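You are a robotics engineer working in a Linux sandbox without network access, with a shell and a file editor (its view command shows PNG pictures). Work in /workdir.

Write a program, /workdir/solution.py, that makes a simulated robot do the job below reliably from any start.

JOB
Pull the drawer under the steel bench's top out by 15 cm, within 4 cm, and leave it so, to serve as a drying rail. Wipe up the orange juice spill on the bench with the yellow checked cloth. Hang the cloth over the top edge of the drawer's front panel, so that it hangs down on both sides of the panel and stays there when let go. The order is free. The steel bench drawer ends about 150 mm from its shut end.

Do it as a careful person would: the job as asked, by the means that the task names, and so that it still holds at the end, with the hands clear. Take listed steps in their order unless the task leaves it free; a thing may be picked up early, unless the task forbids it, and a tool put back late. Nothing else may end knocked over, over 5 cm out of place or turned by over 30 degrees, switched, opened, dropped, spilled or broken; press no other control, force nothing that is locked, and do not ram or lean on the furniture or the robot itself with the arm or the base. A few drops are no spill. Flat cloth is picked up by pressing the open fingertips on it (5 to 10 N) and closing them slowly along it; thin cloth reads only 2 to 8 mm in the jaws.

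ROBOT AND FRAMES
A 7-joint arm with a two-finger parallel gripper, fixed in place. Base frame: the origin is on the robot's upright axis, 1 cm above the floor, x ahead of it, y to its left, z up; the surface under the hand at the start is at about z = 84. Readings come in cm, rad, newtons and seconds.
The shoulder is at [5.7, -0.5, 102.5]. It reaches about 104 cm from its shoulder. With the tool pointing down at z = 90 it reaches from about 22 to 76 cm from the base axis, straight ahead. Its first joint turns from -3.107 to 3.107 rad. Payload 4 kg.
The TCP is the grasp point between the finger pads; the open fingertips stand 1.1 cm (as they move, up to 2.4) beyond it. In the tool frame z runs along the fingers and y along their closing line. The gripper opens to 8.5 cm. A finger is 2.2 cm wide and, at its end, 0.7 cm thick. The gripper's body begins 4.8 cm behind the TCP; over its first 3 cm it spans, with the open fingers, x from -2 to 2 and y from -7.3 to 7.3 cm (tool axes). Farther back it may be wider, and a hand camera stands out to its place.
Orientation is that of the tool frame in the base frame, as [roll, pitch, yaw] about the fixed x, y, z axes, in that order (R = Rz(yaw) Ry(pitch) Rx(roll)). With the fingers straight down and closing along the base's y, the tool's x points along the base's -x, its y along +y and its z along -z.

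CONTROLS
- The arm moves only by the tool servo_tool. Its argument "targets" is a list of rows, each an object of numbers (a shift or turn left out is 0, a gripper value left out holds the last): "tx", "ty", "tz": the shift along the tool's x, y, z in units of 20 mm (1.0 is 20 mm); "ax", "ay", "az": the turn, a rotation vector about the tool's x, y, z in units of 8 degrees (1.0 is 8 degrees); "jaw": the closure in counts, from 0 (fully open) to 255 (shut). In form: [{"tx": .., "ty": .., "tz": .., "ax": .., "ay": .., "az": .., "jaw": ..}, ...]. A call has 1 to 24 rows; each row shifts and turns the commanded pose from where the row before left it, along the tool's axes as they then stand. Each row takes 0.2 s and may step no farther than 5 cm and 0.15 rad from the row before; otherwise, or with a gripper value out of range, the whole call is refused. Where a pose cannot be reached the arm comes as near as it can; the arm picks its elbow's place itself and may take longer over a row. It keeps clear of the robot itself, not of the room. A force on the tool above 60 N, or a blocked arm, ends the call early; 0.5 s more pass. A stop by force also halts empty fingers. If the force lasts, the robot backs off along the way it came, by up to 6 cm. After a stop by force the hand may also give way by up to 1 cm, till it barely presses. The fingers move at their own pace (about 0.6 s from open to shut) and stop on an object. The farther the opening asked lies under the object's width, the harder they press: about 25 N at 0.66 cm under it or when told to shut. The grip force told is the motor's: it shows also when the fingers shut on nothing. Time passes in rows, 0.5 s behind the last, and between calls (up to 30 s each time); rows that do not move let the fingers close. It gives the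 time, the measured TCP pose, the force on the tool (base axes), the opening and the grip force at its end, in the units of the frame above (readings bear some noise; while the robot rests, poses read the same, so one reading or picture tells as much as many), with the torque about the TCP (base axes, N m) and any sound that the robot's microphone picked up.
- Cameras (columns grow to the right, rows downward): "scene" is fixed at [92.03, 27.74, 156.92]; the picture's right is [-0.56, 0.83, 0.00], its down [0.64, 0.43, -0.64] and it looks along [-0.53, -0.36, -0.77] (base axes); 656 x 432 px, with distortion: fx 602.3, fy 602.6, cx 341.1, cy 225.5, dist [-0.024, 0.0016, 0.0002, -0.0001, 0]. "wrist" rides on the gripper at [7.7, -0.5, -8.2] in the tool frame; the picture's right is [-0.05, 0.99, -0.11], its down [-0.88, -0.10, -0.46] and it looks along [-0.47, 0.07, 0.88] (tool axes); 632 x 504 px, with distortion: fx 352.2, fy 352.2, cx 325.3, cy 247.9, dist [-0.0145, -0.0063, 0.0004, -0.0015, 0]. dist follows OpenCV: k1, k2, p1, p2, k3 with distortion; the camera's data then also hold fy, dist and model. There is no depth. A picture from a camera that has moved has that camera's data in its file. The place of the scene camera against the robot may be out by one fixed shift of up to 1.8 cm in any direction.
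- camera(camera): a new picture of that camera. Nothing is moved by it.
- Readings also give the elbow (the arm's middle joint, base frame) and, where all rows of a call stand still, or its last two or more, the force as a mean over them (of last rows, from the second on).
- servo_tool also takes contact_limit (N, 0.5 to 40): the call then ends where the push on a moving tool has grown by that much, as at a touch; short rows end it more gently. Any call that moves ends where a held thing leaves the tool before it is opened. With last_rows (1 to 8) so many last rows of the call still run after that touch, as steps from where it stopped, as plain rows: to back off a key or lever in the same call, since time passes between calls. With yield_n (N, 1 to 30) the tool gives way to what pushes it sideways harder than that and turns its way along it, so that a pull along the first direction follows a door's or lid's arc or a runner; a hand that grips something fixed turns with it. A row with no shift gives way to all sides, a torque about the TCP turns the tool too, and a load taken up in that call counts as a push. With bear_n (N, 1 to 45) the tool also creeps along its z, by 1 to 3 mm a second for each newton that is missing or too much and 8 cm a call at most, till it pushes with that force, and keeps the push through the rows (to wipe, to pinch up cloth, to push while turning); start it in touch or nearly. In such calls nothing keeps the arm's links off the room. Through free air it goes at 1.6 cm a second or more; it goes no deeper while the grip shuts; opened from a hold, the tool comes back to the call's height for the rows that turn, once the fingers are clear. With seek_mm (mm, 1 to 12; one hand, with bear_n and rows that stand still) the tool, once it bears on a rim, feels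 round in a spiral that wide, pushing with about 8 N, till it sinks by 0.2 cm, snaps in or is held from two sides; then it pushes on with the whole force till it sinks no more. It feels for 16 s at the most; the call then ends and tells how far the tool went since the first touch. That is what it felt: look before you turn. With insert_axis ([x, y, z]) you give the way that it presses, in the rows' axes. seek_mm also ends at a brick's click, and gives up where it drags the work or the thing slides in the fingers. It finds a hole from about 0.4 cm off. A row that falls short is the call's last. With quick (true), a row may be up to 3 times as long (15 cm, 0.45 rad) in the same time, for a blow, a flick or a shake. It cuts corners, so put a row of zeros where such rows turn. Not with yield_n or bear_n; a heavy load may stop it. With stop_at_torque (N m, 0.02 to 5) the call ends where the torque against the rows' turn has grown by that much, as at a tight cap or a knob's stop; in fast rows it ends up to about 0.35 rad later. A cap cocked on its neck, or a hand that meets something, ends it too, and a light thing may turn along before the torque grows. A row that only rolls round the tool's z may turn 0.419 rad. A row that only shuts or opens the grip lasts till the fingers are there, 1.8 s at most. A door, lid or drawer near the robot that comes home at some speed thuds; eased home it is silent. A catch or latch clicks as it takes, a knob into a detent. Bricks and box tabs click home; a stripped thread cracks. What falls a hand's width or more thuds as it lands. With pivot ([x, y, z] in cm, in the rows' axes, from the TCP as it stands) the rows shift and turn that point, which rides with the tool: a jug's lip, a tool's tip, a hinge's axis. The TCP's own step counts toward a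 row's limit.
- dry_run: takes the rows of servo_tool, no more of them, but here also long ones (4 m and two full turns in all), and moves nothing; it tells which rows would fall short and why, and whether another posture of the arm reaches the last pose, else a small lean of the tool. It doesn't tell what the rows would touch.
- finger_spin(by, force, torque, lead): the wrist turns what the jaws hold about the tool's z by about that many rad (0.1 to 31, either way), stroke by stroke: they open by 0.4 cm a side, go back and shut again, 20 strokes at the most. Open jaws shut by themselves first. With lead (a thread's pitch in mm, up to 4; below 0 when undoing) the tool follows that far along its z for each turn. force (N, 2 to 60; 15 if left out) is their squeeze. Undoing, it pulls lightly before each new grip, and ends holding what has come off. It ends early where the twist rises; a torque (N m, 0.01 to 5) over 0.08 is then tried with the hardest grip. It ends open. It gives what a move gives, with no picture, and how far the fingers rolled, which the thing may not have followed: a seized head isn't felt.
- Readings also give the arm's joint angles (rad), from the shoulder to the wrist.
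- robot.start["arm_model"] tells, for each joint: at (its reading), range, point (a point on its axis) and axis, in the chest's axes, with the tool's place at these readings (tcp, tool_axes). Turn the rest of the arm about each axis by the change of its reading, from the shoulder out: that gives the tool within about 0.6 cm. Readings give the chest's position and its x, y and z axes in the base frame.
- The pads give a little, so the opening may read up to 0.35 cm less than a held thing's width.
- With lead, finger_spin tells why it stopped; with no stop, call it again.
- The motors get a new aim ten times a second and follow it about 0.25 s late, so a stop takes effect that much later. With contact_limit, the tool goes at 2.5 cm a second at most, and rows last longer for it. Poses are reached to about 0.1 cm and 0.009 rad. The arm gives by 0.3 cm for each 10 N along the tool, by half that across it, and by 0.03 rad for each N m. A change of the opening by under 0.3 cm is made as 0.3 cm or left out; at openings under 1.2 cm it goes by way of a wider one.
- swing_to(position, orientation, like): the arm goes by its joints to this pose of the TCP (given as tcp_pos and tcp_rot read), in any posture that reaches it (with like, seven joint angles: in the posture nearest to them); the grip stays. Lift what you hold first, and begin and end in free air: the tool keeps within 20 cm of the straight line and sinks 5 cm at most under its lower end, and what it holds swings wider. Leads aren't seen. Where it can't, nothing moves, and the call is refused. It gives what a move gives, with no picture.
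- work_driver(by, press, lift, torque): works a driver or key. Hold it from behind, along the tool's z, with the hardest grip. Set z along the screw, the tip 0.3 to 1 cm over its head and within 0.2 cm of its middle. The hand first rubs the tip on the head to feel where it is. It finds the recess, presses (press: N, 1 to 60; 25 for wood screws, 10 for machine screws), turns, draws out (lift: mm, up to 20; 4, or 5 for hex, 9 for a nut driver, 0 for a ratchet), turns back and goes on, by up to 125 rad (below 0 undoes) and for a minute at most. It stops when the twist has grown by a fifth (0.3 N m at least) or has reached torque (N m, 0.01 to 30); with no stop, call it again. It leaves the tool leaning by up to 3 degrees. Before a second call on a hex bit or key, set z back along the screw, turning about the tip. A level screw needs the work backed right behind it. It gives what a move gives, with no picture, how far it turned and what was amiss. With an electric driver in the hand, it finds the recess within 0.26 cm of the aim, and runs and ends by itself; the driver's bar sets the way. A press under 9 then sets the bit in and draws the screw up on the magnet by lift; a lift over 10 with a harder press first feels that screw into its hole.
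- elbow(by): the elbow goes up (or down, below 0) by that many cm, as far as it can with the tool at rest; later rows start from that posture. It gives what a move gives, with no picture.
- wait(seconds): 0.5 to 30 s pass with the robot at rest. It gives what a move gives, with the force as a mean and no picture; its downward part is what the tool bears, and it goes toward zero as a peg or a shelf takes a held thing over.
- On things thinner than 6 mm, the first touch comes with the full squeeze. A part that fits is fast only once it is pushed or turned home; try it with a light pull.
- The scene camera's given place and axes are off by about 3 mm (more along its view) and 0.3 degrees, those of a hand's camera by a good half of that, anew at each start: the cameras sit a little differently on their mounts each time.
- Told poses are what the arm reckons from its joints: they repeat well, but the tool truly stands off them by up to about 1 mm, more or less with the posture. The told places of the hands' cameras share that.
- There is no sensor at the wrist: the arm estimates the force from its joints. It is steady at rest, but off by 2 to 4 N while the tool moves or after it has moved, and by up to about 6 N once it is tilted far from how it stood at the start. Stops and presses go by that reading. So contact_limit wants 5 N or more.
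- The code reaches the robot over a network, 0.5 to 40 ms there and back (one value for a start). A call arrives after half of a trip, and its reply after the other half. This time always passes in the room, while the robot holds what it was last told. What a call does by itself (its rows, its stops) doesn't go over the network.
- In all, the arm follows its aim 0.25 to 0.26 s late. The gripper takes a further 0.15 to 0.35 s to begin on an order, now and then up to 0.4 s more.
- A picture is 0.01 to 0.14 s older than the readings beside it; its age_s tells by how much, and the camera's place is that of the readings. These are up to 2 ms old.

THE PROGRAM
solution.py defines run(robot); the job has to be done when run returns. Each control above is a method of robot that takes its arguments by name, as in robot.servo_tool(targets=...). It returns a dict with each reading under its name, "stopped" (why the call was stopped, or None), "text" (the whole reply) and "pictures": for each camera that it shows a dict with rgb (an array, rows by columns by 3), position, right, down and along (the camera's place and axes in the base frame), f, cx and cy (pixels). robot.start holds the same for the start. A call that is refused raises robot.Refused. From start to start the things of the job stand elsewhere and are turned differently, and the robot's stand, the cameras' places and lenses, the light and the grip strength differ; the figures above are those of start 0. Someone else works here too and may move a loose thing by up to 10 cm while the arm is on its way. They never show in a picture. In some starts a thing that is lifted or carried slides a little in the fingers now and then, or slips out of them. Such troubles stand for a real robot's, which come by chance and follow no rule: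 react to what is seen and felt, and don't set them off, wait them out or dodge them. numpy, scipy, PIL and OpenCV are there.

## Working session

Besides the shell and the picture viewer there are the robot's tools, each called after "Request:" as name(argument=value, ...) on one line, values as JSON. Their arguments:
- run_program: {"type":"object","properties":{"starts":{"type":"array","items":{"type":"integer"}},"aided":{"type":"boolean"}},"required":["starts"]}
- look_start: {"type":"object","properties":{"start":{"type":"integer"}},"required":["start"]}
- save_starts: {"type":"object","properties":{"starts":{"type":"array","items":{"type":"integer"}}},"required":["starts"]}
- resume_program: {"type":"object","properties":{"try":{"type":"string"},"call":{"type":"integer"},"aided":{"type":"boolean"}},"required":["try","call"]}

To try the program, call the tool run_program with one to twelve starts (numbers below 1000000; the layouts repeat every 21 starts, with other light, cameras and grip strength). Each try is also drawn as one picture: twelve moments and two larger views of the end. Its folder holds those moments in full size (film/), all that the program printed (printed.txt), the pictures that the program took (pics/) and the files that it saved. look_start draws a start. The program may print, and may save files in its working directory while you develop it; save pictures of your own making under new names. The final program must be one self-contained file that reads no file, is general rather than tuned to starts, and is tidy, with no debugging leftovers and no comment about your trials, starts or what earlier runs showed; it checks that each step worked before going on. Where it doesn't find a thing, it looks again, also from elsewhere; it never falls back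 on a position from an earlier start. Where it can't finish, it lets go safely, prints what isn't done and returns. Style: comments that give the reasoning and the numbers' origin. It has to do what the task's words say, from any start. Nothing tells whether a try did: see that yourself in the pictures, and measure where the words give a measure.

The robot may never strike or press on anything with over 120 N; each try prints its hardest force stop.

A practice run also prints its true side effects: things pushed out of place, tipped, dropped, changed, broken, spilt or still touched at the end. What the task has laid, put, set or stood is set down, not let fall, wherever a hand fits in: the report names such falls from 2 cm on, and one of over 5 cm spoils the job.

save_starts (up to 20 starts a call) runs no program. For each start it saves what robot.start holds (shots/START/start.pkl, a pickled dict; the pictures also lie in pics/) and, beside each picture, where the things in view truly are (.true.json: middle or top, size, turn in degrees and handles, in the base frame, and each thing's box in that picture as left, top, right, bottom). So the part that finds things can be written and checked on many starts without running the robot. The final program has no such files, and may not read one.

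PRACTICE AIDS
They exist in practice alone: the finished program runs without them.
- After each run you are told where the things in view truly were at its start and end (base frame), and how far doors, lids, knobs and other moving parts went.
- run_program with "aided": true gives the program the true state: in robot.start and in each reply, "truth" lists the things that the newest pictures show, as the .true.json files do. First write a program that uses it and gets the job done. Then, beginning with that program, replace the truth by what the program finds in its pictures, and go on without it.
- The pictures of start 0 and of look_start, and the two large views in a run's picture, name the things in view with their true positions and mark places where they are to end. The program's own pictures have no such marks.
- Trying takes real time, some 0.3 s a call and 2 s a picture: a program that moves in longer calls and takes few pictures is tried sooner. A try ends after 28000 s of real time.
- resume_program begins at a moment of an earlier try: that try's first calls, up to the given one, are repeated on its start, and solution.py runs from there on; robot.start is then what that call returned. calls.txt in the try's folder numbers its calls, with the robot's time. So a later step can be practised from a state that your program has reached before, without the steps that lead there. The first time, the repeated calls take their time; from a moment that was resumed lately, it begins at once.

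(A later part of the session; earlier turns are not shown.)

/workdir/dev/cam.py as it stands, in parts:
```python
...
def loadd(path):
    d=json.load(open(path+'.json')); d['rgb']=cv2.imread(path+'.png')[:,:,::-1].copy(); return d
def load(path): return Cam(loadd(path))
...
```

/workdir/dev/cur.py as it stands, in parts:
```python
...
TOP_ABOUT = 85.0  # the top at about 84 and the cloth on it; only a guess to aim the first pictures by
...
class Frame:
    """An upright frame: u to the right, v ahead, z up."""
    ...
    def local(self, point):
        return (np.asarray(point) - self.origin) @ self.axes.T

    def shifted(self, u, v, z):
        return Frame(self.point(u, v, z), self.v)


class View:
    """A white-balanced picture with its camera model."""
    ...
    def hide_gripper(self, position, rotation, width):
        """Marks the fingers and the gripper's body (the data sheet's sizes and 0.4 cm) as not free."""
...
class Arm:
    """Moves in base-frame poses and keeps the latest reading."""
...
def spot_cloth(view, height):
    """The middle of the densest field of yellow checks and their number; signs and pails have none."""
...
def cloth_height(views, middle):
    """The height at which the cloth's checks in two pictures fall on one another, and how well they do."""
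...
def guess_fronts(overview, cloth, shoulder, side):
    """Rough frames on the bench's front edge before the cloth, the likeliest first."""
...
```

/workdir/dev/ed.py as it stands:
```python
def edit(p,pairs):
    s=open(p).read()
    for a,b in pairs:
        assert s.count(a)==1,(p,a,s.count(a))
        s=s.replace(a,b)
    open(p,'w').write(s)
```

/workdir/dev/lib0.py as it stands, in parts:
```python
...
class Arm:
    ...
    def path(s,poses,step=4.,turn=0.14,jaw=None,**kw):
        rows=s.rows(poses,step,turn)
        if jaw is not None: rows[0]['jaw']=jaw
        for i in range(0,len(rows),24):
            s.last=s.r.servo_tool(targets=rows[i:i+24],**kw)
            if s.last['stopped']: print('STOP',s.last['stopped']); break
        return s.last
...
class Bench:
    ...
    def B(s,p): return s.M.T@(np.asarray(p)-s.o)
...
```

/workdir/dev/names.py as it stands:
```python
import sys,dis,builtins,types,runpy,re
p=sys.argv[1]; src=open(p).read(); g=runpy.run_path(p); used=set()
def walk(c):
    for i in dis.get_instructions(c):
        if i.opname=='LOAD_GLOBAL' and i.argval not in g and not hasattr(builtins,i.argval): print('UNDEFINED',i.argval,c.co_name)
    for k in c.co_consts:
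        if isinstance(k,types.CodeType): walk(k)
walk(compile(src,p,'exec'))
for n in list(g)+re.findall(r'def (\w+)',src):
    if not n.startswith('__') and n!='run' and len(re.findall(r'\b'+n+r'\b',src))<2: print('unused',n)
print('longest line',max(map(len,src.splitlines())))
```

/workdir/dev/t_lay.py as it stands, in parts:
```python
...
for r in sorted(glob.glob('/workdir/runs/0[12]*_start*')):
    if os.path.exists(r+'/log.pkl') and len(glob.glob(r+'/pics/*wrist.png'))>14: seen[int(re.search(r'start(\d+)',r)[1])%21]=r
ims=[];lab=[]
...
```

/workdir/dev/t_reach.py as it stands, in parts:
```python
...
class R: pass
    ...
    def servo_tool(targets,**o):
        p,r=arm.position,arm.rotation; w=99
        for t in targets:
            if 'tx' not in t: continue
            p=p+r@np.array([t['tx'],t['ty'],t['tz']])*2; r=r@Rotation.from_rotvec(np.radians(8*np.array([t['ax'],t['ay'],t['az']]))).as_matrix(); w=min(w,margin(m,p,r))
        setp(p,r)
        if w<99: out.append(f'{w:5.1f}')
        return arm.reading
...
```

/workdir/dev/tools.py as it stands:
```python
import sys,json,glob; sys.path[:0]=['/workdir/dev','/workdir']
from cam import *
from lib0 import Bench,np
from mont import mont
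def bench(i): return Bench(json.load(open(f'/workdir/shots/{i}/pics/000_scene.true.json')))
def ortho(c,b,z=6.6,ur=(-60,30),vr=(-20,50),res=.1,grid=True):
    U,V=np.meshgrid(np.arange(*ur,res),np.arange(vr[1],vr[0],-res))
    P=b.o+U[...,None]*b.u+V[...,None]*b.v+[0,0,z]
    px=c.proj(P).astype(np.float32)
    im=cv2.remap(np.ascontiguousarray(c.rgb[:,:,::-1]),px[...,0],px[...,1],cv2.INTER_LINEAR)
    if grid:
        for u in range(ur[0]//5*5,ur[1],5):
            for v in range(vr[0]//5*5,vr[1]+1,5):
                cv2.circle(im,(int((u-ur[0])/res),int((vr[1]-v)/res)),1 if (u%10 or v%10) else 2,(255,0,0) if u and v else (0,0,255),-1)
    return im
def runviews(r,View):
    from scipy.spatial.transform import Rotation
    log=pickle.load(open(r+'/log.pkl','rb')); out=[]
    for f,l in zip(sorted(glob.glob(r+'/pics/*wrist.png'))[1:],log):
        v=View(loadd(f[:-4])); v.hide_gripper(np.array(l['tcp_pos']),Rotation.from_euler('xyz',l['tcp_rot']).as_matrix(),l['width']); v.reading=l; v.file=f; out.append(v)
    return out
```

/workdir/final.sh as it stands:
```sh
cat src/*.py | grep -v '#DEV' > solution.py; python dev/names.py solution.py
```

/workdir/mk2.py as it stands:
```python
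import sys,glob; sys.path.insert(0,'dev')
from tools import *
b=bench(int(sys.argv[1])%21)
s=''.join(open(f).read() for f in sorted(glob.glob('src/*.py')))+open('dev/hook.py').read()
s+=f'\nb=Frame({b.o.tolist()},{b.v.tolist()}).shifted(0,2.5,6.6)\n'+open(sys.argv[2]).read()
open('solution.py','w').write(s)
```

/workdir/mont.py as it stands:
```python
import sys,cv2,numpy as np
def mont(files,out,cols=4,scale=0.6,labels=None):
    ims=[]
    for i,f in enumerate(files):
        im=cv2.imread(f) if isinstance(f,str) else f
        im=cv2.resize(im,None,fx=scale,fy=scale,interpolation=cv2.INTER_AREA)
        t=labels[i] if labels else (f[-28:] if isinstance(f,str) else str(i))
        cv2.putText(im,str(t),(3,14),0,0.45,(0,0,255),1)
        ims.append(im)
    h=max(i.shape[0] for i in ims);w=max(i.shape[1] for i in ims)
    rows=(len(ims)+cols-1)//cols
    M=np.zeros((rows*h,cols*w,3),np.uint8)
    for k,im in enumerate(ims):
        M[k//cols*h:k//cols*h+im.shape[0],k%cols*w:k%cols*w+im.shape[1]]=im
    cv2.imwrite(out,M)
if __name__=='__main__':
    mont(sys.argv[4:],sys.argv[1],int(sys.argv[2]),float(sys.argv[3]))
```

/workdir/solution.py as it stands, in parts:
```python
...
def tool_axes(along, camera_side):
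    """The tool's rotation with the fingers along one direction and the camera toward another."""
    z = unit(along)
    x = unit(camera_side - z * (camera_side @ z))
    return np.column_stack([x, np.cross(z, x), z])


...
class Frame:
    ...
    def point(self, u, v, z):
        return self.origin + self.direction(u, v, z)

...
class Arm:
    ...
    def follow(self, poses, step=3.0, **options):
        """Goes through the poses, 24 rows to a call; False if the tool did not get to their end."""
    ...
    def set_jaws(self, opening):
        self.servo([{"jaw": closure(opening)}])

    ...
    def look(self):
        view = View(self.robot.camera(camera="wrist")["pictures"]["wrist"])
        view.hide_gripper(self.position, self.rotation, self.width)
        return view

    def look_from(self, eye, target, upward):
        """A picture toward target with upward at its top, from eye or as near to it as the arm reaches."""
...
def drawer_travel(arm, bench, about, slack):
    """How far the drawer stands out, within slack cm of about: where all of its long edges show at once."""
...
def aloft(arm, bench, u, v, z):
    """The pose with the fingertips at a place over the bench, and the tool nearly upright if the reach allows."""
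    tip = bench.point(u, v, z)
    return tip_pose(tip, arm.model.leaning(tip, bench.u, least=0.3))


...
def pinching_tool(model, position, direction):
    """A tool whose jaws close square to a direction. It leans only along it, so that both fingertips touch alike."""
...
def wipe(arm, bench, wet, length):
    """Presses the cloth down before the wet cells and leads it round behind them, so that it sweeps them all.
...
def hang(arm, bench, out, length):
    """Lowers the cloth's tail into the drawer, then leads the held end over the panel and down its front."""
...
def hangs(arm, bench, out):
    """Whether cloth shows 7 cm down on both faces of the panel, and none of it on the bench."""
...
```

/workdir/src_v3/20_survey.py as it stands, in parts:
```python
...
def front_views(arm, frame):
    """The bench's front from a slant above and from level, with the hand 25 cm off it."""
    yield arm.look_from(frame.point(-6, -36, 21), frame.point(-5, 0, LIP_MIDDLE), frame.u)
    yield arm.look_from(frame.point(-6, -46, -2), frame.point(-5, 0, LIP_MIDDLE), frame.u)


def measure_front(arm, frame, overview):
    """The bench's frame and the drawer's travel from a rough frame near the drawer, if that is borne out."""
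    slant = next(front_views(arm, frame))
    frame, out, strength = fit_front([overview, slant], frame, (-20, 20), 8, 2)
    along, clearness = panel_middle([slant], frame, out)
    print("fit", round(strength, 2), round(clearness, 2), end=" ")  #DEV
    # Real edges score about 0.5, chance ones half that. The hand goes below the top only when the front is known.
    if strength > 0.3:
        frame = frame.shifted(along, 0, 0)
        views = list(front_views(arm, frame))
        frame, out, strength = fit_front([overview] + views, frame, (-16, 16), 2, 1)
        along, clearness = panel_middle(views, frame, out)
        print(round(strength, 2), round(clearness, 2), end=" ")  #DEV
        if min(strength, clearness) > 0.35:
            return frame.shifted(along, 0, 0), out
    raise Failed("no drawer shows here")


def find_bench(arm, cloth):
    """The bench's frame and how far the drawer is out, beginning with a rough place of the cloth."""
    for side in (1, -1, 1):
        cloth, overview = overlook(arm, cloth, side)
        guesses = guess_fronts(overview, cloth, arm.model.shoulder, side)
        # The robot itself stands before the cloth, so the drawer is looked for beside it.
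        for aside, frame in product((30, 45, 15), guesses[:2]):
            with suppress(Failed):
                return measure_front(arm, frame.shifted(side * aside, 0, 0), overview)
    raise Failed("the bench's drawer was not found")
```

Request:
run_program(starts=[425,428,440,424,439,438,432,429,426,433], aided=true)

```text
start 425: the program ran to its end; ended at 120 s after 55 calls; force stops 0; side effects: none; picture: runs/033_start425/film.png
truly, at the start (base frame, cm): steel bench drawer middle [73.7, 49.5, 70.3], slid to 0.0 (shut 0.0, open 60.5); cleaning cloth middle [42.2, 47.1, 84.8], its own corners [[23.5, 32.8, 84.3], [55.5, 28.7, 84.3], [60.2, 60.7, 84.8], [28.3, 64.6, 85.8]], 100% lying open
truly, at the end (base frame, cm): steel bench drawer middle [71.9, 34.6, 70.3], slid to 15.04 (shut 0.0, open 60.5); cleaning cloth middle [64.1, 15.3, 76.2], its own corners [[64.4, 22.5, 67.0], [71.9, 10.5, 78.0], [72.8, 9.2, 74.7], [69.1, 23.9, 66.7]], 20% lying open; bread crumb middle [43.2, 59.6, 84.8], turned 51.0 degrees; lid middle [44.7, 78.7, 105.5], turned 5.0 degrees; bread crumb middle [42.5, 62.3, 84.9], turned -164.0 degrees; bread crumb middle [33.9, 59.6, 84.8], turned 48.0 degrees; bread crumb middle [34.8, 63.8, 84.8], turned 177.0 degrees; bread crumb middle [37.8, 65.3, 84.8], turned -141.0 degrees; bread crumb middle [41.0, 66.2, 84.8], turned 109.0 degrees; bread crumb middle [45.2, 66.4, 84.7], turned 146.0 degrees; water bottle middle [44.7, 78.7, 95.1], turned 5.0 degrees; bread crumb middle [38.2, 71.5, 84.8], turned 108.0 degrees; used paper cup middle [67.5, 64.7, 87.4], turned -19.0 degrees; pump bottle of dish soap pump middle [58.2, 82.7, 100.3], slid to -0.0 (shut 0.0, open 1.3)
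truly, parts that move: steel bench drawer slides from 0 (shut) to 605 (open) mm: 0 at the start, 0 to 150.4 on the way, 150.4 at the end; cleaning pail handle turns from 93 (shut) to -93 (open) degrees: 93 at the start, 93 to 93 on the way, 93 at the end; pump bottle of dish soap pump slides from 0 (shut) to 13 (open) mm: -0 at the start, -0 to -0 on the way, -0 at the end
[ [-0.2  0. ]] fit 0.43 0.85 0.52 0.89 home [-31.55  14.01   0.25]
out 15.0
cloth [-30.  15.] 971 [-17.  14.] 33.5 0.03
0.84 0.8 0.8 0.8 0.8 left 0.0
0.8 0.68 hangs [7.78 7.05 0.  ]
Done.
crumbs [(-40, 30, 0), (-38, 38, 0), (-35, 33, 0), (-30, 34, 0)]

start 428: the program ran to its end; ended at 124 s after 55 calls; force stops 0; side effects: none; picture: runs/033_start428/film.png
truly, at the start (base frame, cm): steel bench drawer middle [90.5, -4.8, 71.5], slid to 0.0 (shut 0.0, open 60.5); cleaning cloth middle [63.8, 12.0, 86.0], its own corners [[40.2, 11.6, 85.5], [63.6, -10.7, 85.5], [86.3, 12.2, 86.0], [63.0, 34.2, 87.2]], 100% lying open
truly, at the end (base frame, cm): steel bench drawer middle [80.2, -15.7, 71.5], slid to 14.97 (shut 0.0, open 60.5); cleaning cloth middle [62.6, -26.5, 78.0], its own corners [[70.5, -25.8, 67.8], [66.4, -35.2, 80.6], [65.6, -36.2, 79.1], [60.9, -14.5, 68.1]], 22% lying open; bread crumb middle [68.6, 21.0, 86.0], turned 59.0 degrees; bread crumb middle [65.8, 23.2, 86.0], turned 29.0 degrees; bread crumb middle [63.6, 27.4, 86.0], turned 106.0 degrees; bread crumb middle [76.5, 24.5, 86.0], turned 102.0 degrees; pump bottle of dish soap pump middle [96.5, 24.1, 101.5], slid to -0.0 (shut 0.0, open 1.3); bread crumb middle [76.2, 29.4, 86.0], turned 90.0 degrees; bread crumb middle [80.7, 29.6, 85.9], turned 81.0 degrees; water bottle middle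 [90.9, 31.3, 96.3], turned -80.0 degrees; bread crumb middle [70.0, 36.4, 86.0], turned 138.0 degrees; bread crumb middle [73.4, 35.6, 86.0], turned 25.0 degrees; used paper cup middle [94.0, 5.8, 88.6], turned -82.0 degrees
truly, parts that move: steel bench drawer slides from 0 (shut) to 605 (open) mm: 0 at the start, 0 to 149.7 on the way, 149.7 at the end; cleaning pail handle turns from 93 (shut) to -93 (open) degrees: 93 at the start, 93 to 93 on the way, 93 at the end; pump bottle of dish soap pump slides from 0 (shut) to 13 (open) mm: -0 at the start, -0 to -0 on the way, -0 at the end
[ [1.2 0. ]] fit 0.41 0.83 0.52 0.89 home [-31.96  14.88  -0.85]
OFF [0.66 0.78 0.  ]
OFF [-0.76 -0.78  0.24]
out 15.0
cloth [-30.  14.] 959 [-17.  14.] 32.6 0.03
0.65 0.65 OFF [ 0.42  0.29 -1.12]
0.61 OFF [ 0.31 -0.14 -0.95]
0.65 0.65 left 0.0
0.65 0.65 hangs [ 7.45 17.66  0.  ]
Done.
crumbs [(-43, 37, 0), (-41, 26, 0), (-40, 38, 0), (-37, 24, 0), (-34, 36, 0), (-33, 24, 0), (-30, 32, 0), (-30, 39, 0)]

start 440: the program ran to its end; ended at 115 s after 55 calls; force stops 0; side effects: none; picture: runs/033_start440/film.png
truly, at the start (base frame, cm): steel bench drawer middle [62.4, -58.0, 70.2], slid to 0.0 (shut 0.0, open 60.5); cleaning cloth middle [54.3, -27.6, 84.7], its own corners [[36.8, -11.7, 84.2], [38.6, -44.0, 84.2], [70.9, -42.7, 84.7], [69.0, -10.6, 85.0]], 100% lying open; bread crumb middle [71.0, -15.5, 84.7], turned 54.0 degrees; bread crumb middle [72.9, -12.6, 84.8], turned 93.0 degrees; bread crumb middle [76.9, -15.1, 84.7], turned 108.0 degrees; lid middle [82.2, -25.4, 105.4], turned -126.0 degrees; water bottle middle [82.2, -25.4, 95.1], turned -126.0 degrees; crumpled tissue middle [85.6, -15.6, 86.0]; pump bottle of dish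 soap pump middle [89.8, -30.9, 100.2], slid to -0.0 (shut 0.0, open 1.3)
truly, at the end (base frame, cm): steel bench drawer middle [47.0, -59.0, 70.2], slid to 15.37 (shut 0.0, open 60.5); cleaning cloth middle [26.6, -54.8, 76.1], its own corners [[30.1, -62.5, 66.6], [23.7, -62.6, 77.0], [23.4, -64.2, 73.4], [35.5, -53.6, 67.1]], 20% lying open; lid middle [82.2, -25.4, 105.4], turned -126.0 degrees; bread crumb middle [63.4, -23.1, 84.7], turned -16.0 degrees; bread crumb middle [71.4, -27.4, 84.7], turned 46.0 degrees; water bottle middle [82.2, -25.4, 95.1], turned -126.0 degrees; pump bottle of dish soap pump middle [89.8, -30.9, 100.2], slid to -0.0 (shut 0.0, open 1.3); bread crumb middle [78.2, -28.6, 84.6], turned 30.0 degrees; bread crumb middle [76.9, -15.1, 84.7], turned 108.0 degrees
truly, parts that move: steel bench drawer slides from 0 (shut) to 605 (open) mm: 0 at the start, 0 to 153.7 on the way, 153.7 at the end; pump bottle of dish soap pump slides from 0 (shut) to 13 (open) mm: -0 at the start, -0 to -0 on the way, -0 at the end; cleaning pail handle turns from 93 (shut) to -93 (open) degrees: 93 at the start, 93 to 93 on the way, 93 at the end
[ [-0.1  0.2]] fit 0.46 0.82 0.55 0.9 home [-30.67  15.31   0.65]
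out 15.3
cloth [-30.  15.] 985 [-17.  14.] 32.9 0.02
0.82 0.82 0.74 0.82 0.74 left 0.0
0.74 0.7 hangs [10.05 13.14  0.  ]
Done.
crumbs [(-42, 38, 0), (-35, 24, 0), (-30, 32, 0), (-28, 38, 0)]

start 424: the program ran to its end; ended at 112 s after 55 calls; force stops 0; side effects: none; picture: runs/033_start424/film.png
truly, at the start (base frame, cm): steel bench drawer middle [89.7, -5.2, 71.5], slid to 0.0 (shut 0.0, open 60.5); cleaning cloth middle [62.7, 11.2, 86.0], its own corners [[39.2, 10.5, 85.4], [62.9, -11.5, 85.5], [85.2, 11.7, 86.0], [61.6, 33.5, 86.1]], 100% lying open
truly, at the end (base frame, cm): steel bench drawer middle [79.3, -16.6, 71.5], slid to 15.44 (shut 0.0, open 60.5); cleaning cloth middle [61.6, -27.4, 78.0], its own corners [[70.9, -23.7, 67.8], [65.4, -35.1, 81.2], [64.6, -36.5, 78.6], [65.4, -18.3, 68.2]], 20% lying open; bread crumb middle [66.2, 25.4, 85.9], turned 1.0 degrees; bread crumb middle [73.6, 22.1, 86.0], turned 145.0 degrees; bread crumb middle [69.6, 28.6, 86.0], turned 119.0 degrees; lid middle [88.7, 35.2, 106.7], turned -46.0 degrees; bread crumb middle [79.2, 25.0, 85.9], turned 70.0 degrees; bread crumb middle [73.6, 32.8, 86.0], turned -158.0 degrees; bread crumb middle [68.1, 36.3, 86.0], turned 95.0 degrees; pump bottle of dish soap pump middle [96.3, 26.9, 101.5], slid to -0.0 (shut 0.0, open 1.3); water bottle middle [88.7, 35.2, 96.3], turned -46.0 degrees
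truly, parts that move: steel bench drawer slides from 0 (shut) to 605 (open) mm: 0 at the start, 0 to 154.4 on the way, 154.4 at the end; cleaning pail handle turns from 93 (shut) to -93 (open) degrees: 93 at the start, 93 to 93 on the way, 93 at the end; pump bottle of dish soap pump slides from 0 (shut) to 13 (open) mm: -0 at the start, -0 to -0 on the way, -0 at the end
[ [1.3 0. ]] fit 0.42 0.88 0.52 0.88 home [-34.21  16.24  -0.75]
out 15.5
cloth [-31.  15.] 1015 [-17.  15.] 33.5 0.02
0.84 0.8 0.8 OFF [ 0.31 -0.22 -0.94]
0.8 0.8 left 0.0
0.8 0.8 hangs [ 7.61 13.99  0.  ]
Done.
crumbs [(-44, 37, 0), (-38, 27, 0), (-37, 32, 0), (-37, 38, 0), (-30, 30, 0), (-28, 36, 0)]

start 439: the program ran to its end; ended at 112 s after 55 calls; force stops 0; side effects: none; picture: runs/033_start439/film.png
truly, at the start (base frame, cm): steel bench drawer middle [70.6, 49.2, 71.6], slid to 0.0 (shut 0.0, open 60.5); cleaning cloth middle [39.3, 45.2, 86.1], its own corners [[21.3, 30.0, 85.5], [53.6, 27.5, 85.6], [56.6, 59.7, 86.1], [24.5, 62.1, 86.3]], 100% lying open; used paper cup middle [67.2, 58.6, 88.7], turned -45.0 degrees
truly, at the end (base frame, cm): steel bench drawer middle [69.6, 34.5, 71.6], slid to 14.69 (shut 0.0, open 60.5); cleaning cloth middle [62.7, 14.2, 78.1], its own corners [[64.7, 17.7, 67.9], [68.7, 10.9, 79.6], [69.6, 10.2, 77.7], [65.0, 21.7, 68.5]], 16% lying open; lid middle [45.8, 74.8, 106.8], turned -57.0 degrees; bread crumb middle [40.8, 60.6, 86.1], turned 176.0 degrees; bread crumb middle [32.6, 59.4, 86.0], turned 23.0 degrees; bread crumb middle [37.7, 64.3, 86.1], turned 34.0 degrees; bread crumb middle [31.5, 63.8, 86.1], turned 109.0 degrees; pump bottle of dish soap pump middle [54.6, 76.4, 101.6], slid to -0.0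 (shut 0.0, open 1.3); water bottle middle [45.8, 74.8, 96.4], turned -57.0 degrees; bread crumb middle [33.9, 68.5, 86.1], turned -175.0 degrees; bread crumb middle [37.9, 70.1, 86.0], turned 138.0 degrees; used paper cup middle [67.2, 58.6, 88.7], turned -45.0 degrees; bread crumb middle [31.4, 72.0, 86.1], turned 118.0 degrees
truly, parts that move: steel bench drawer slides from 0 (shut) to 605 (open) mm: 0 at the start, 0 to 146.9 on the way, 146.9 at the end; cleaning pail handle turns from 93 (shut) to -93 (open) degrees: 93 at the start, 93 to 93 on the way, 93 at the end; pump bottle of dish soap pump slides from 0 (shut) to 13 (open) mm: -0 at the start, -0 to -0 on the way, -0 at the end
[ [1. 0.]] fit 0.41 0.85 0.5 0.89 home [-29.24  15.69  -0.95]
OFF [0.11 1.27 0.  ]
OFF [-0.12 -1.36  0.1 ]
out 14.5
cloth [-31.  14.] 987 [-17.  14.] 34.4 0.02
0.8 0.8 0.8 0.8 0.8 left 0.0
0.8 0.72 hangs [ 6.55 12.68  0.  ]
Done.
crumbs [(-41, 41, 0), (-40, 33, 0), (-39, 28, 0), (-38, 37, 0), (-34, 34, 0), (-34, 39, 0), (-31, 30, 0)]

start 438: the program ran to its end; ended at 112 s after 55 calls; force stops 0; side effects: none; picture: runs/033_start438/film.png
truly, at the start (base frame, cm): steel bench drawer middle [63.5, -55.9, 70.7], slid to 0.0 (shut 0.0, open 60.5); cleaning cloth middle [53.8, -25.9, 85.2], its own corners [[35.5, -11.0, 84.7], [39.1, -43.2, 84.7], [71.2, -40.2, 85.2], [67.5, -8.2, 85.4]], 100% lying open
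truly, at the end (base frame, cm): steel bench drawer middle [48.8, -57.7, 70.7], slid to 14.83 (shut 0.0, open 60.5); cleaning cloth middle [28.6, -54.6, 77.2], its own corners [[36.6, -60.1, 67.1], [27.6, -62.3, 80.4], [25.4, -65.4, 75.2], [37.9, -48.5, 67.5]], 23% lying open; lid middle [81.2, -19.4, 105.9], turned -61.0 degrees; pump bottle of dish soap pump middle [79.8, -31.8, 100.7], slid to -0.0 (shut 0.0, open 1.3); bread crumb middle [66.4, -24.3, 85.2], turned 50.0 degrees; bread crumb middle [71.6, -23.6, 85.1], turned 51.0 degrees; water bottle middle [81.2, -19.4, 95.5], turned -61.0 degrees; pump bottle of dish soap middle [79.8, -32.8, 91.7], turned -92.0 degrees; used paper cup middle [65.5, -49.4, 87.8], turned -130.0 degrees; bread crumb middle [72.6, -10.9, 85.2], turned 80.0 degrees; bread crumb middle [76.5, -15.2, 85.2], turned 52.0 degrees
truly, parts that move: steel bench drawer slides from 0 (shut) to 605 (open) mm: 0 at the start, 0 to 148.3 on the way, 148.3 at the end; cleaning pail handle turns from 93 (shut) to -93 (open) degrees: 93 at the start, 93 to 93 on the way, 93 at the end; pump bottle of dish soap pump slides from 0 (shut) to 13 (open) mm: -0 at the start, -0 to -0 on the way, -0 at the end
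[ [0.4 0.2]] fit 0.44 0.84 0.52 0.89 home [-31.13  14.57   0.15]
OFF [1.18 0.17 0.01]
OFF [-1.14 -0.09 -0.11]
out 14.8
cloth [-31.  15.] 1004 [-17.  15.] 33.4 0.01
0.5 0.5 0.5 0.5 0.5 left 0.0
0.5 0.5 hangs [ 7.62 11.18  0.  ]
Done.
crumbs [(-44, 35, 0), (-39, 38, 0), (-31, 27, 0), (-31, 33, 0)]

start 432: the program ran to its end; ended at 126 s after 65 calls; force stops 0; side effects: none; picture: runs/033_start432/film.png
truly, at the start (base frame, cm): steel bench drawer middle [70.3, 6.0, 70.0], slid to 0.0 (shut 0.0, open 60.5); cleaning cloth middle [42.8, 21.4, 84.5], its own corners [[19.3, 19.8, 84.0], [43.8, -1.3, 84.0], [65.3, 22.7, 84.5], [40.9, 43.7, 84.7]], 100% lying open
truly, at the end (base frame, cm): steel bench drawer middle [60.7, -5.4, 70.0], slid to 14.95 (shut 0.0, open 60.5); cleaning cloth middle [44.2, -17.4, 76.0], its own corners [[51.8, -14.3, 66.4], [47.9, -22.7, 79.5], [47.5, -25.7, 79.3], [49.5, -13.0, 66.4]], 18% lying open; lid middle [63.7, 45.9, 105.2], turned -82.0 degrees; bread crumb middle [41.5, 34.5, 84.5], turned 31.0 degrees; bread crumb middle [53.7, 34.6, 84.5], turned 133.0 degrees; bread crumb middle [45.4, 39.1, 84.5], turned 44.0 degrees; bread crumb middle [52.9, 38.3, 84.5], turned 152.0 degrees; bread crumb middle [47.5, 43.0, 84.5], turned 77.0 degrees; bread crumb middle [59.1, 37.4, 84.4], turned 117.0 degrees; pump bottle of dish soap pump middle [76.2, 35.0, 100.0], slid to -0.0 (shut 0.0, open 1.3); water bottle middle [63.7, 45.9, 94.8], turned -82.0 degrees; bread crumb middle [55.9, 42.8, 84.5], turned 16.0 degrees; bread crumb middle [52.8, 46.8, 84.5], turned 88.0 degrees
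truly, parts that move: steel bench drawer slides from 0 (shut) to 605 (open) mm: 0 at the start, 0 to 149.5 on the way, 149.5 at the end; cleaning pail handle turns from 93 (shut) to -93 (open) degrees: 93 at the start, 93 to 93 on the way, 93 at the end; pump bottle of dish soap pump slides from 0 (shut) to 13 (open) mm: -0 at the start, -0 to -0 on the way, -0 at the end
[ [-0.7  0.5]] SHORT time_s: 15.5
tcp_pos: [16.86, -3.45, 107.28]
tcp_rot: [-2.461, -0.073, -1.457]
ft_force: [3.4, 1.0, -1.9]
ft_torque: [-0.12, 0.24, 0.12]
width: 8.51
finger_force: 0.0
joint angles: [-0.571, -0.997, 0.367, 2.349, -0.208, 1.297, -0.572]
elbow: [-23.89, 18.48, 125.51]
out of reach, approached as far as the arm can: row 5 (row 5: the arm would meet the robot's body; short by 1.2 cm and 0.035 rad)
joints allow a turn about the tool's z of: [0.0, -2.094]
chest position: [0.01, 0.01, 102.48]
chest axes: [[1.0, 0.0, 0.0], [0.0, 1.0, 0.0], [0.0, 0.0, 1.0]]
OFF [ 1.04 -0.26  0.49]
SHORT time_s: 16.2
tcp_pos: [16.89, -3.46, 107.27]
tcp_rot: [-2.464, -0.073, -1.457]
ft_force: [3.1, 1.5, -1.9]
ft_torque: [-0.15, 0.22, 0.06]
width: 8.51
finger_force: 0.1
joint angles: [-0.571, -0.993, 0.363, 2.349, -0.208, 1.297, -0.572]
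elbow: [-23.91, 18.51, 125.7]
out of reach, approached as far as the arm can: row 1 (row 1: the arm would meet the robot's body; short by 2.4 cm and 0.052 rad)
joints allow a turn about the tool's z of: [0.0, -2.094]
chest position: [0.01, 0.01, 102.48]
chest axes: [[1.0, 0.0, 0.0], [0.0, 1.0, 0.0], [0.0, 0.0, 1.0]]
SHORT time_s: 17.0
tcp_pos: [16.9, -3.47, 107.27]
tcp_rot: [-2.464, -0.073, -1.457]
ft_force: [3.0, 1.4, -1.9]
ft_torque: [-0.14, 0.2, 0.07]
width: 8.51
finger_force: 0.0
joint angles: [-0.571, -0.993, 0.365, 2.349, -0.208, 1.297, -0.572]
elbow: [-23.91, 18.51, 125.7]
out of reach, approached as far as the arm can: row 1 (row 1: the arm would meet the robot's body; short by 2.7 cm and 0.07 rad)
joints allow a turn about the tool's z of: [0.0, -2.094]
chest position: [0.01, 0.01, 102.48]
chest axes: [[1.0, 0.0, 0.0], [0.0, 1.0, 0.0], [0.0, 0.0, 1.0]]
fit 0.42 0.87 0.48 0.7 home [-31.72  14.76   0.85]
OFF [ 0.51  0.94 -0.01]
OFF [-0.59 -0.92 -0.1 ]
out 15.0
cloth [-30.  15.] 1012 [-17.  15.] 33.6 0.03
0.8 0.8 0.8 0.8 0.8 left 0.0
0.8 0.8 hangs [ 5.74 16.93  0.  ]
Done.
crumbs [(-41, 35, 0), (-40, 24, 0), (-40, 30, 0), (-40, 41, 0), (-35, 40, 0), (-34, 34, 0), (-31, 32, 0), (-29, 38, 0)]

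start 429: the program ran to its end; ended at 133 s after 61 calls; force stops 0; side effects: none; picture: runs/033_start429/film.png
truly, at the start (base frame, cm): steel bench drawer middle [59.5, -49.9, 71.4], slid to 0.0 (shut 0.0, open 60.5); cleaning cloth middle [53.4, -19.0, 85.9], its own corners [[36.9, -2.1, 85.3], [36.7, -34.4, 85.4], [69.0, -35.2, 85.8], [69.1, -3.0, 86.0]], 100% lying open; bread crumb middle [71.6, -6.4, 85.9], turned 119.0 degrees; bread crumb middle [76.2, -9.6, 85.9], turned -37.0 degrees; bread crumb middle [79.3, -13.8, 85.9], turned 76.0 degrees; crumpled tissue middle [85.3, -9.0, 87.1]
truly, at the end (base frame, cm): steel bench drawer middle [44.0, -49.9, 71.4], slid to 15.49 (shut 0.0, open 60.5); cleaning cloth middle [23.8, -43.8, 78.0], its own corners [[30.1, -43.3, 67.7], [20.9, -50.2, 80.9], [20.0, -51.6, 77.4], [31.1, -38.6, 67.7]], 16% lying open; bread crumb middle [64.6, -14.7, 85.9], turned 29.0 degrees; bread crumb middle [71.6, -6.4, 85.9], turned 119.0 degrees; bread crumb middle [74.9, -23.1, 85.8], turned -8.0 degrees; lid middle [90.3, -20.2, 106.5], turned -39.0 degrees; pump bottle of dish soap pump middle [85.8, -34.2, 101.4], slid to -0.0 (shut 0.0, open 1.3); bread crumb middle [79.3, -13.8, 85.9], turned 76.0 degrees; water bottle middle [90.3, -20.2, 96.2], turned -39.0 degrees; used paper cup middle [67.2, -49.4, 88.5], turned -117.0 degrees
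truly, parts that move: steel bench drawer slides from 0 (shut) to 605 (open) mm: 0 at the start, 0 to 154.9 on the way, 154.9 at the end; cleaning pail handle turns from 93 (shut) to -93 (open) degrees: 93 at the start, 93 to 93 on the way, 93 at the end; pump bottle of dish soap pump slides from 0 (shut) to 13 (open) mm: -0 at the start, -0 to -0 on the way, -0 at the end
[ [1.2 0.2]] fit 0.45 0.83 0.54 0.88 home [-32.6   18.    -0.55]
out 15.5
cloth [-31.  15.] 1007 [-17.  15.] 33.5 0.02
0.81 0.75 0.75 0.75 0.75 left 1.8
0.75 OFF [ 0.46 -0.05 -0.91]
OFF [ 0.44 -0.09 -0.91]
0.75 0.75 0.75 left 0.0
0.75 0.72 hangs [ 5.4  12.69  0.  ]
Done.
crumbs [(-44, 33, 0), (-36, 41, 0), (-35, 26, 0), (-27, 36, 0)]

start 426: the program ran to its end; ended at 117 s after 55 calls; force stops 0; side effects: none; picture: runs/033_start426/film.png
truly, at the start (base frame, cm): steel bench drawer middle [86.8, -16.5, 70.0], slid to 0.0 (shut 0.0, open 60.5); cleaning cloth middle [62.5, 3.5, 84.5], its own corners [[39.0, 6.1, 84.0], [59.4, -19.0, 84.0], [84.8, 0.9, 84.5], [64.5, 25.9, 84.7]], 100% lying open
truly, at the end (base frame, cm): steel bench drawer middle [75.6, -25.7, 70.0], slid to 14.54 (shut 0.0, open 60.5); cleaning cloth middle [56.7, -34.7, 76.5], its own corners [[61.7, -35.8, 66.4], [58.6, -42.1, 77.7], [59.7, -44.0, 73.4], [58.4, -29.1, 66.4]], 16% lying open; bread crumb middle [67.1, 14.3, 84.5], turned 120.0 degrees; bread crumb middle [72.4, 11.6, 84.5], turned 66.0 degrees; bread crumb middle [73.3, 17.1, 84.5], turned 23.0 degrees; bread crumb middle [77.0, 14.7, 84.4], turned 65.0 degrees; bread crumb middle [68.6, 25.2, 84.5], turned 140.0 degrees; pump bottle of dish soap pump middle [97.2, 14.3, 100.0], slid to -0.0 (shut 0.0, open 1.3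); water bottle middle [89.7, 20.7, 94.8], turned -103.0 degrees; bread crumb middle [79.0, 22.6, 84.5], turned 142.0 degrees; bread crumb middle [72.6, 26.9, 84.5], turned 24.0 degrees; used paper cup middle [93.5, -10.2, 87.1], turned -87.0 degrees
truly, parts that move: steel bench drawer slides from 0 (shut) to 605 (open) mm: 0 at the start, 0 to 145.4 on the way, 145.4 at the end; cleaning pail handle turns from 93 (shut) to -93 (open) degrees: 93 at the start, 93 to 93 on the way, 93 at the end; pump bottle of dish soap pump slides from 0 (shut) to 13 (open) mm: -0 at the start, -0 to -0 on the way, -0 at the end
[ [-0.3  0. ]] fit 0.45 0.88 0.54 0.89 home [-32.35  13.65   0.65]
OFF [ 1.15  0.82 -0.02]
OFF [-1.28 -0.75  0.06]
out 14.4
cloth [-31.  14.] 992 [-17.  14.] 33.8 0.03
0.77 0.77 OFF [ 0.4   0.19 -0.93]
0.77 0.77 0.77 left 0.0
0.77 0.72 hangs [12.82 12.57  0.  ]
Done.
crumbs [(-44, 33, 0), (-43, 37, 0), (-36, 25, 0), (-35, 39, 0), (-30, 33, 0)]

start 433: the program ran to its end; ended at 113 s after 55 calls; force stops 0; side effects: none; picture: runs/033_start433/film.png
truly, at the start (base frame, cm): steel bench drawer middle [87.3, -7.9, 70.2], slid to 0.0 (shut 0.0, open 60.5); cleaning cloth middle [61.2, 9.7, 84.7], its own corners [[37.6, 10.2, 84.1], [60.2, -12.9, 84.2], [83.7, 9.2, 84.7], [61.1, 32.2, 84.8]], 100% lying open; bread crumb middle [70.8, 29.8, 84.7], turned 90.0 degrees; bread crumb middle [73.9, 32.8, 84.7], turned 3.0 degrees; bread crumb middle [77.5, 25.0, 84.6], turned 81.0 degrees
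truly, at the end (base frame, cm): steel bench drawer middle [76.8, -18.3, 70.2], slid to 14.74 (shut 0.0, open 60.5); cleaning cloth middle [59.3, -28.8, 76.3], its own corners [[68.2, -25.7, 66.5], [62.3, -34.9, 79.7], [63.5, -39.3, 76.0], [60.8, -17.1, 66.7]], 21% lying open; bread crumb middle [73.3, 17.9, 84.7], turned 133.0 degrees; bread crumb middle [65.9, 25.5, 84.6], turned -176.0 degrees; bread crumb middle [71.6, 23.0, 84.7], turned -10.0 degrees; bread crumb middle [64.9, 28.5, 84.6], turned -28.0 degrees; lid middle [86.6, 34.5, 105.4], turned -8.0 degrees; pump bottle of dish soap pump middle [93.8, 21.9, 100.2], slid to -0.0 (shut 0.0, open 1.3); bread crumb middle [70.8, 29.8, 84.7], turned 90.0 degrees; bread crumb middle [77.5, 25.0, 84.6], turned 81.0 degrees; bread crumb middle [73.9, 32.8, 84.7], turned 3.0 degrees; water bottle middle [86.6, 34.5, 95.0], turned -8.0 degrees
truly, parts that move: steel bench drawer slides from 0 (shut) to 605 (open) mm: 0 at the start, 0 to 147.4 on the way, 147.4 at the end; cleaning pail handle turns from 93 (shut) to -93 (open) degrees: 93 at the start, 93 to 93 on the way, 93 at the end; pump bottle of dish soap pump slides from 0 (shut) to 13 (open) mm: -0 at the start, -0 to -0 on the way, -0 at the end
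[ [-0.1  0.2]] fit 0.47 0.88 0.54 0.9 home [-29.45  15.01   0.45]
OFF [ 0.87  0.9  -0.01]
OFF [-0.88 -0.92  0.11]
out 14.7
cloth [-30.  15.] 1010 [-17.  14.] 33.2 0.02
0.81 0.81 OFF [ 0.31  0.14 -0.96]
0.81 OFF [ 0.26 -0.14 -1.01]
0.81 0.81 left 0.0
0.81 0.75 hangs [ 6.46 16.71  0.  ]
Done.
crumbs [(-42, 31, 0), (-39, 29, 0), (-38, 36, 0), (-38, 40, 0), (-33, 31, 0), (-30, 37, 0), (-28, 29, 0)]
```

```bash
cd /workdir && sh final.sh; cat > dev/t_g.py <<'E'
from tools import *
import cur,re,os
from cur import *
from multiprocessing import Pool
cur.print=lambda *a,**k:0
def one(r):
    n=int(re.search(r'start(\d+)',r)[1]); b=bench(n%21); B=Frame(b.o,b.v).shifted(0,2.5,6.6)
    st=pickle.load(open(f'/workdir/shots/{n%21}/start.pkl','rb'))
    class R: start=st
    arm=Arm(R)
    F=sorted(glob.glob(r+'/pics/*wrist.png'))[1:3]; vs=[]
    for f in F:
        v=View(loadd(f[:-4])); rot=v.axes.T@arm.camera_axes; v.hide_gripper(v.position-rot@arm.camera_offset,rot,8.5); vs.append(v)
    if os.path.exists(r+'/log.pkl'): vs=runviews(r,View)[:2]
    sv=[View(loadd(r+'/pics/000_'+c)) for c in ('scene','wrist')]
    middle,_=max((spot_cloth(v,TOP_ABOUT) for v in sv),key=lambda f:f[1])
    h,m=cloth_height(vs,middle); cloth,_=spot_cloth(vs[0],h)
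    S=[]; ff=cur.fit_front
    def spy(*a):
        x=ff(*a); S.append((x[2],np.degrees(np.arcsin(x[0].v@B.u)),B.local(x[0].origin)[1],x[1])); return x
    cur.fit_front=spy; guess_fronts(vs[1],cloth,arm.model.shoulder,1); cur.fit_front=ff
    S.sort(reverse=True); good=[abs(s[1])<2 and abs(s[2])<7 for s in S]
    rank=good.index(True) if True in good else -1
    other=max([s[0] for s,g in zip(S,good) if not g],default=0)
    return (S[rank][0]-other if rank>=0 else -9),r[5:],rank,' '.join('%.2f/%.0f/%.0f/%.0f'%s for s in S)
if __name__=='__main__':
    rs={re.search(r'start(\d+)',r)[1]:r for r in sys.argv[1:]}.values()
    res=sorted(Pool(4).map(one,rs))
    for x in res[:14]: print('%.2f'%x[0],*x[1:])
    print(len(res),np.percentile([x[0] for x in res],[10,50,90]))
E
time python dev/t_g.py runs/017_* runs/021_* runs/028_* runs/029_* runs/033_*
```

```text
longest line 120
-0.02 033_start432 1 0.29/50/0/7 0.27/-0/0/-0
-0.01 017_start59 1 0.31/89/15/0 0.30/1/-3/6 0.24/30/-8/0
0.04 028_start9 0 0.26/0/1/-0 0.22/31/-6/2
0.04 029_start1041 0 0.32/-0/-3/3 0.28/50/9/20
0.05 033_start438 0 0.32/0/-3/6 0.27/31/-10/7 0.23/7/-5/0
0.05 021_start63 0 0.30/0/-3/5 0.25/31/-7/8 0.25/52/-3/-0
0.05 021_start190 0 0.28/1/-2/7 0.23/45/-5/3 0.21/90/15/1
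0.05 033_start424 0 0.29/-0/-5/3 0.24/30/-13/-0 0.20/47/-2/0
0.06 029_start6413 0 0.29/-0/0/0 0.24/31/-9/6 0.20/47/-2/1
0.06 028_start10 0 0.30/0/-3/5 0.24/31/-9/7 0.21/89/15/0
0.07 033_start429 0 0.30/0/-3/1 0.23/30/-3/4 0.17/-22/-6/3
0.07 017_start60 0 0.33/1/-3/5 0.27/31/-9/7 0.26/-5/-2/8
0.07 029_start3126 0 0.29/0/-3/7 0.22/32/-10/2 0.16/90/15/1
0.07 029_start5318 0 0.31/-0/-3/6 0.24/31/-10/2 0.14/83/14/0
54 [0.05 0.1  0.16]
real	0m51.171s
user	1m28.755s
sys	0m2.257s
```

```bash
cd /workdir && sed 's/x=ff(\*a); S.append/x=ff(vs,*a[1:]); S.append/' dev/t_g.py > dev/t_g2.py; python dev/t_g2.py runs/017_* runs/021_* runs/028_* runs/029_* runs/033_* | sed -n '1,8p;$p'
sed 's/x=ff(\*a); S.append((x\[2\],/x=ff(*a); e=lambda w:line_strength(w,x[0],(-45,45))(np.arange(-1,5,.1),0); S.append((x[2]+np.minimum(ndimage.maximum_filter1d(e(vs[0]),9),e(vs[1])).max(),/' dev/t_g.py > dev/t_g3.py;  python dev/t_g3.py runs/017_* runs/021_* runs/028_* runs/029_* runs/033_* | sed -n '1,8p;$p'
```

```text
-0.06 021_start190 1 0.23/90/15/0 0.17/1/-2/7 0.17/45/-3/6
-0.01 028_start10 1 0.20/89/15/0 0.19/-0/-0/-0 0.14/31/-9/5
-0.00 021_start148 1 0.23/90/15/1 0.23/0/-0/-0 0.17/31/-10/5
-0.00 017_start59 1 0.20/89/15/0 0.20/0/0/-0 0.15/30/-9/-0
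0.01 021_start63 0 0.21/0/0/-0 0.20/52/-4/-0 0.17/32/-14/-0
0.01 029_start1041 0 0.22/0/0/-0 0.21/50/0/-0
0.02 017_start58 0 0.23/0/-0/-0 0.21/90/15/1 0.13/31/-10/2
0.02 028_start18 0 0.20/-0/-5/3 0.17/90/15/1 0.13/31/-9/4
54 [0.01 0.05 0.1 ]
-0.11 033_start432 1 0.49/50/0/7 0.38/-0/0/-0
-0.03 017_start59 1 0.46/89/15/0 0.43/1/-3/6 0.39/30/-8/0
-0.00 028_start9 1 0.36/31/-6/2 0.36/0/1/-0
0.01 017_start60 0 0.48/1/-3/5 0.47/-5/-2/8 0.41/31/-9/7
0.02 017_start47 0 0.48/-0/0/0 0.46/30/-9/3
0.02 021_start190 0 0.41/1/-2/7 0.39/45/-5/3 0.34/90/15/1
0.02 029_start6413 0 0.44/-0/0/0 0.42/31/-9/6 0.35/47/-2/1
0.04 033_start438 0 0.46/0/-3/6 0.43/31/-10/7 0.33/7/-5/0
54 [0.02 0.14 0.27]
```

```bash
cd /workdir && head -c 200 runs/017_start59/printed.txt; echo; grep -oh "fit [0-9.]* [0-9.]*" runs/0*/printed.txt | sort -k3 -n | head -4; python - <<'E'
import sys; sys.path.insert(0,'dev')
from ed import edit
edit('src/20_survey.py',[('guesses[:2]','guesses'),('    if strength > 0.3:\n','    if min(strength, clearness) > 0.3:\n')])
E
cat > dev/r4.py <<'E'
def run(robot):
    global carry,both
    arm=Arm(robot); both=lambda a:0; v0=arm.look(); Arm.look=lambda s:v0
    sw=Arm.swing
    def swing(s,p,r):
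        import sys
        try: sw(s,p,r)
        except Failed: print('SWING FAILED',sys._getframe(2).f_code.co_name,f.local(p).round(),f.local(s.position).round())
    Arm.swing=swing
    def servo(s,rows,**o):
        s.reading=robot.servo_tool(targets=list(rows))
        for l in s.reading['text'].splitlines():
            if 'reach' in l: print('  ',f.local(s.position).round(),l[-90:])
        return not s.reading['stopped']
    Arm.servo=servo
    def carry(arm,poses,step,**o):
        if not arm.follow(poses,step): print('CARRY FAILED',f.local(poses[-1][0]).round())
    for sh in ((-6,-3),(-12,0)):
        f=b.shifted(*sh,3); print('shoulder',f.local(arm.model.shoulder))
        m=f.point(-30.5,14.5,-2.5); t=Frame(m,m-arm.model.shoulder)
        arm.look_from(t.point(0,-12,42),t.point(0,-8,0),t.v); arm.look_from(t.point(32,-22,36),t.point(8,-5,0),t.u)
        list(front_views(arm,f)); r=tool_axes(f.v,f.u)
        arm.swing(f.point(-4,-16.5,-9),r); carry(arm,[(f.point(-4,-6.5,-9),r),(f.point(-4,-25,-9),r)],3)
        drawer_travel(arm,f,15,2)
        for a,k in ((0,-20),(-10,-8)): arm.look_from(f.point(-4+a,k,33),f.point(-4,8,0),f.u)
        arm.look_from(f.point(-27.5,8.5,42),f.point(-35.5,14.5,0),f.u)
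        r=pinching_tool(arm.model,f.point(-17,14,2),f.u); arm.swing(f.point(-17,14,14),r); arm.set_jaws(0)
        carry(arm,[(f.point(-17,14,3),r),aloft(arm,f,-36,26,35)],3)
        wipe(arm,f,np.array([[-5.8,8.5],[4,16.5]]),33.5); carry(arm,[aloft(arm,f,-13,-3.5,35)],3)
        hang(arm,f,15,33.5); hangs(arm,f,15)
E
python mk2.py 12 dev/r4.py; sed -i 's/^    arm=Arm(robot); both=/    robot.start["pictures"]=robot.camera(camera="wrist")["pictures"]; arm=Arm(robot); both=/' solution.py
```

```text
fit 0.43 0.8 0.51 0.89 out 14.6
cloth [-30.33  13.84] 965 [-17.23  13.47] 34.4 0.03
[81 0.64] [84 0.64] [90 0.64] [94 0.64] [96 0.64] left 0.0
[99 0.64] [104 0.48] hangs [ 5.43 11.49  0.  ]
Done.

fit 0.46 0.03
fit 0.4 0.77
fit 0.41 0.77
fit 0.41 0.78
```

Request:
resume_program(try="033_start432", call=1)

```text
start 432: the program ran to its end; ended at 194 s after 93 calls; force stops 0; side effects: none; picture: runs/034_start432/film.png
truly, at the start (base frame, cm): steel bench drawer middle [70.3, 6.0, 70.0], slid to 0.0 (shut 0.0, open 60.5); cleaning cloth middle [42.8, 21.4, 84.5], its own corners [[19.3, 19.8, 84.0], [43.8, -1.3, 84.0], [65.3, 22.7, 84.5], [40.9, 43.7, 84.7]], 100% lying open
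truly, at the end (base frame, cm): steel bench drawer middle [70.3, 6.0, 70.0], slid to 0.0 (shut 0.0, open 60.5); cleaning cloth middle [42.8, 21.4, 84.5], its own corners [[19.3, 19.8, 84.0], [43.8, -1.3, 84.0], [65.3, 22.7, 84.5], [40.9, 43.7, 84.7]], 100% lying open; used paper cup middle [75.6, 11.9, 87.1], turned -60.0 degrees; lid middle [63.7, 45.9, 105.2], turned -82.0 degrees; pump bottle of dish soap pump middle [76.2, 35.0, 100.0], slid to -0.0 (shut 0.0, open 1.3)
truly, parts that move: steel bench drawer slides from 0 (shut) to 605 (open) mm: 0 at the start, 0 to 0 on the way, 0 at the end; pump bottle of dish soap pump slides from 0 (shut) to 13 (open) mm: -0 at the start, -0 to -0 on the way, -0 at the end
shoulder [-39.2  -22.55  15.28]
hangs [0.   0.   3.85]
shoulder [-33.2  -25.55  15.28]
hangs [ 0.   0.  11.9]
```

```bash
cd /workdir && sh final.sh; cat src/*.py > dev/cur.py; grep -H "fit 0.46 0.03" runs/0*/printed.txt | cut -c1-150; r=$(dirname $(grep -l "fit 0.46 0.03" runs/0*/printed.txt)); python mont.py m1.png 3 0.7 $(ls $r/pics/*wrist.png | sed -n 2,7p)
```

```text
longest line 120
runs/017_start49/printed.txt:fit 0.46 0.03 0.5 0.89 out 14.2
```

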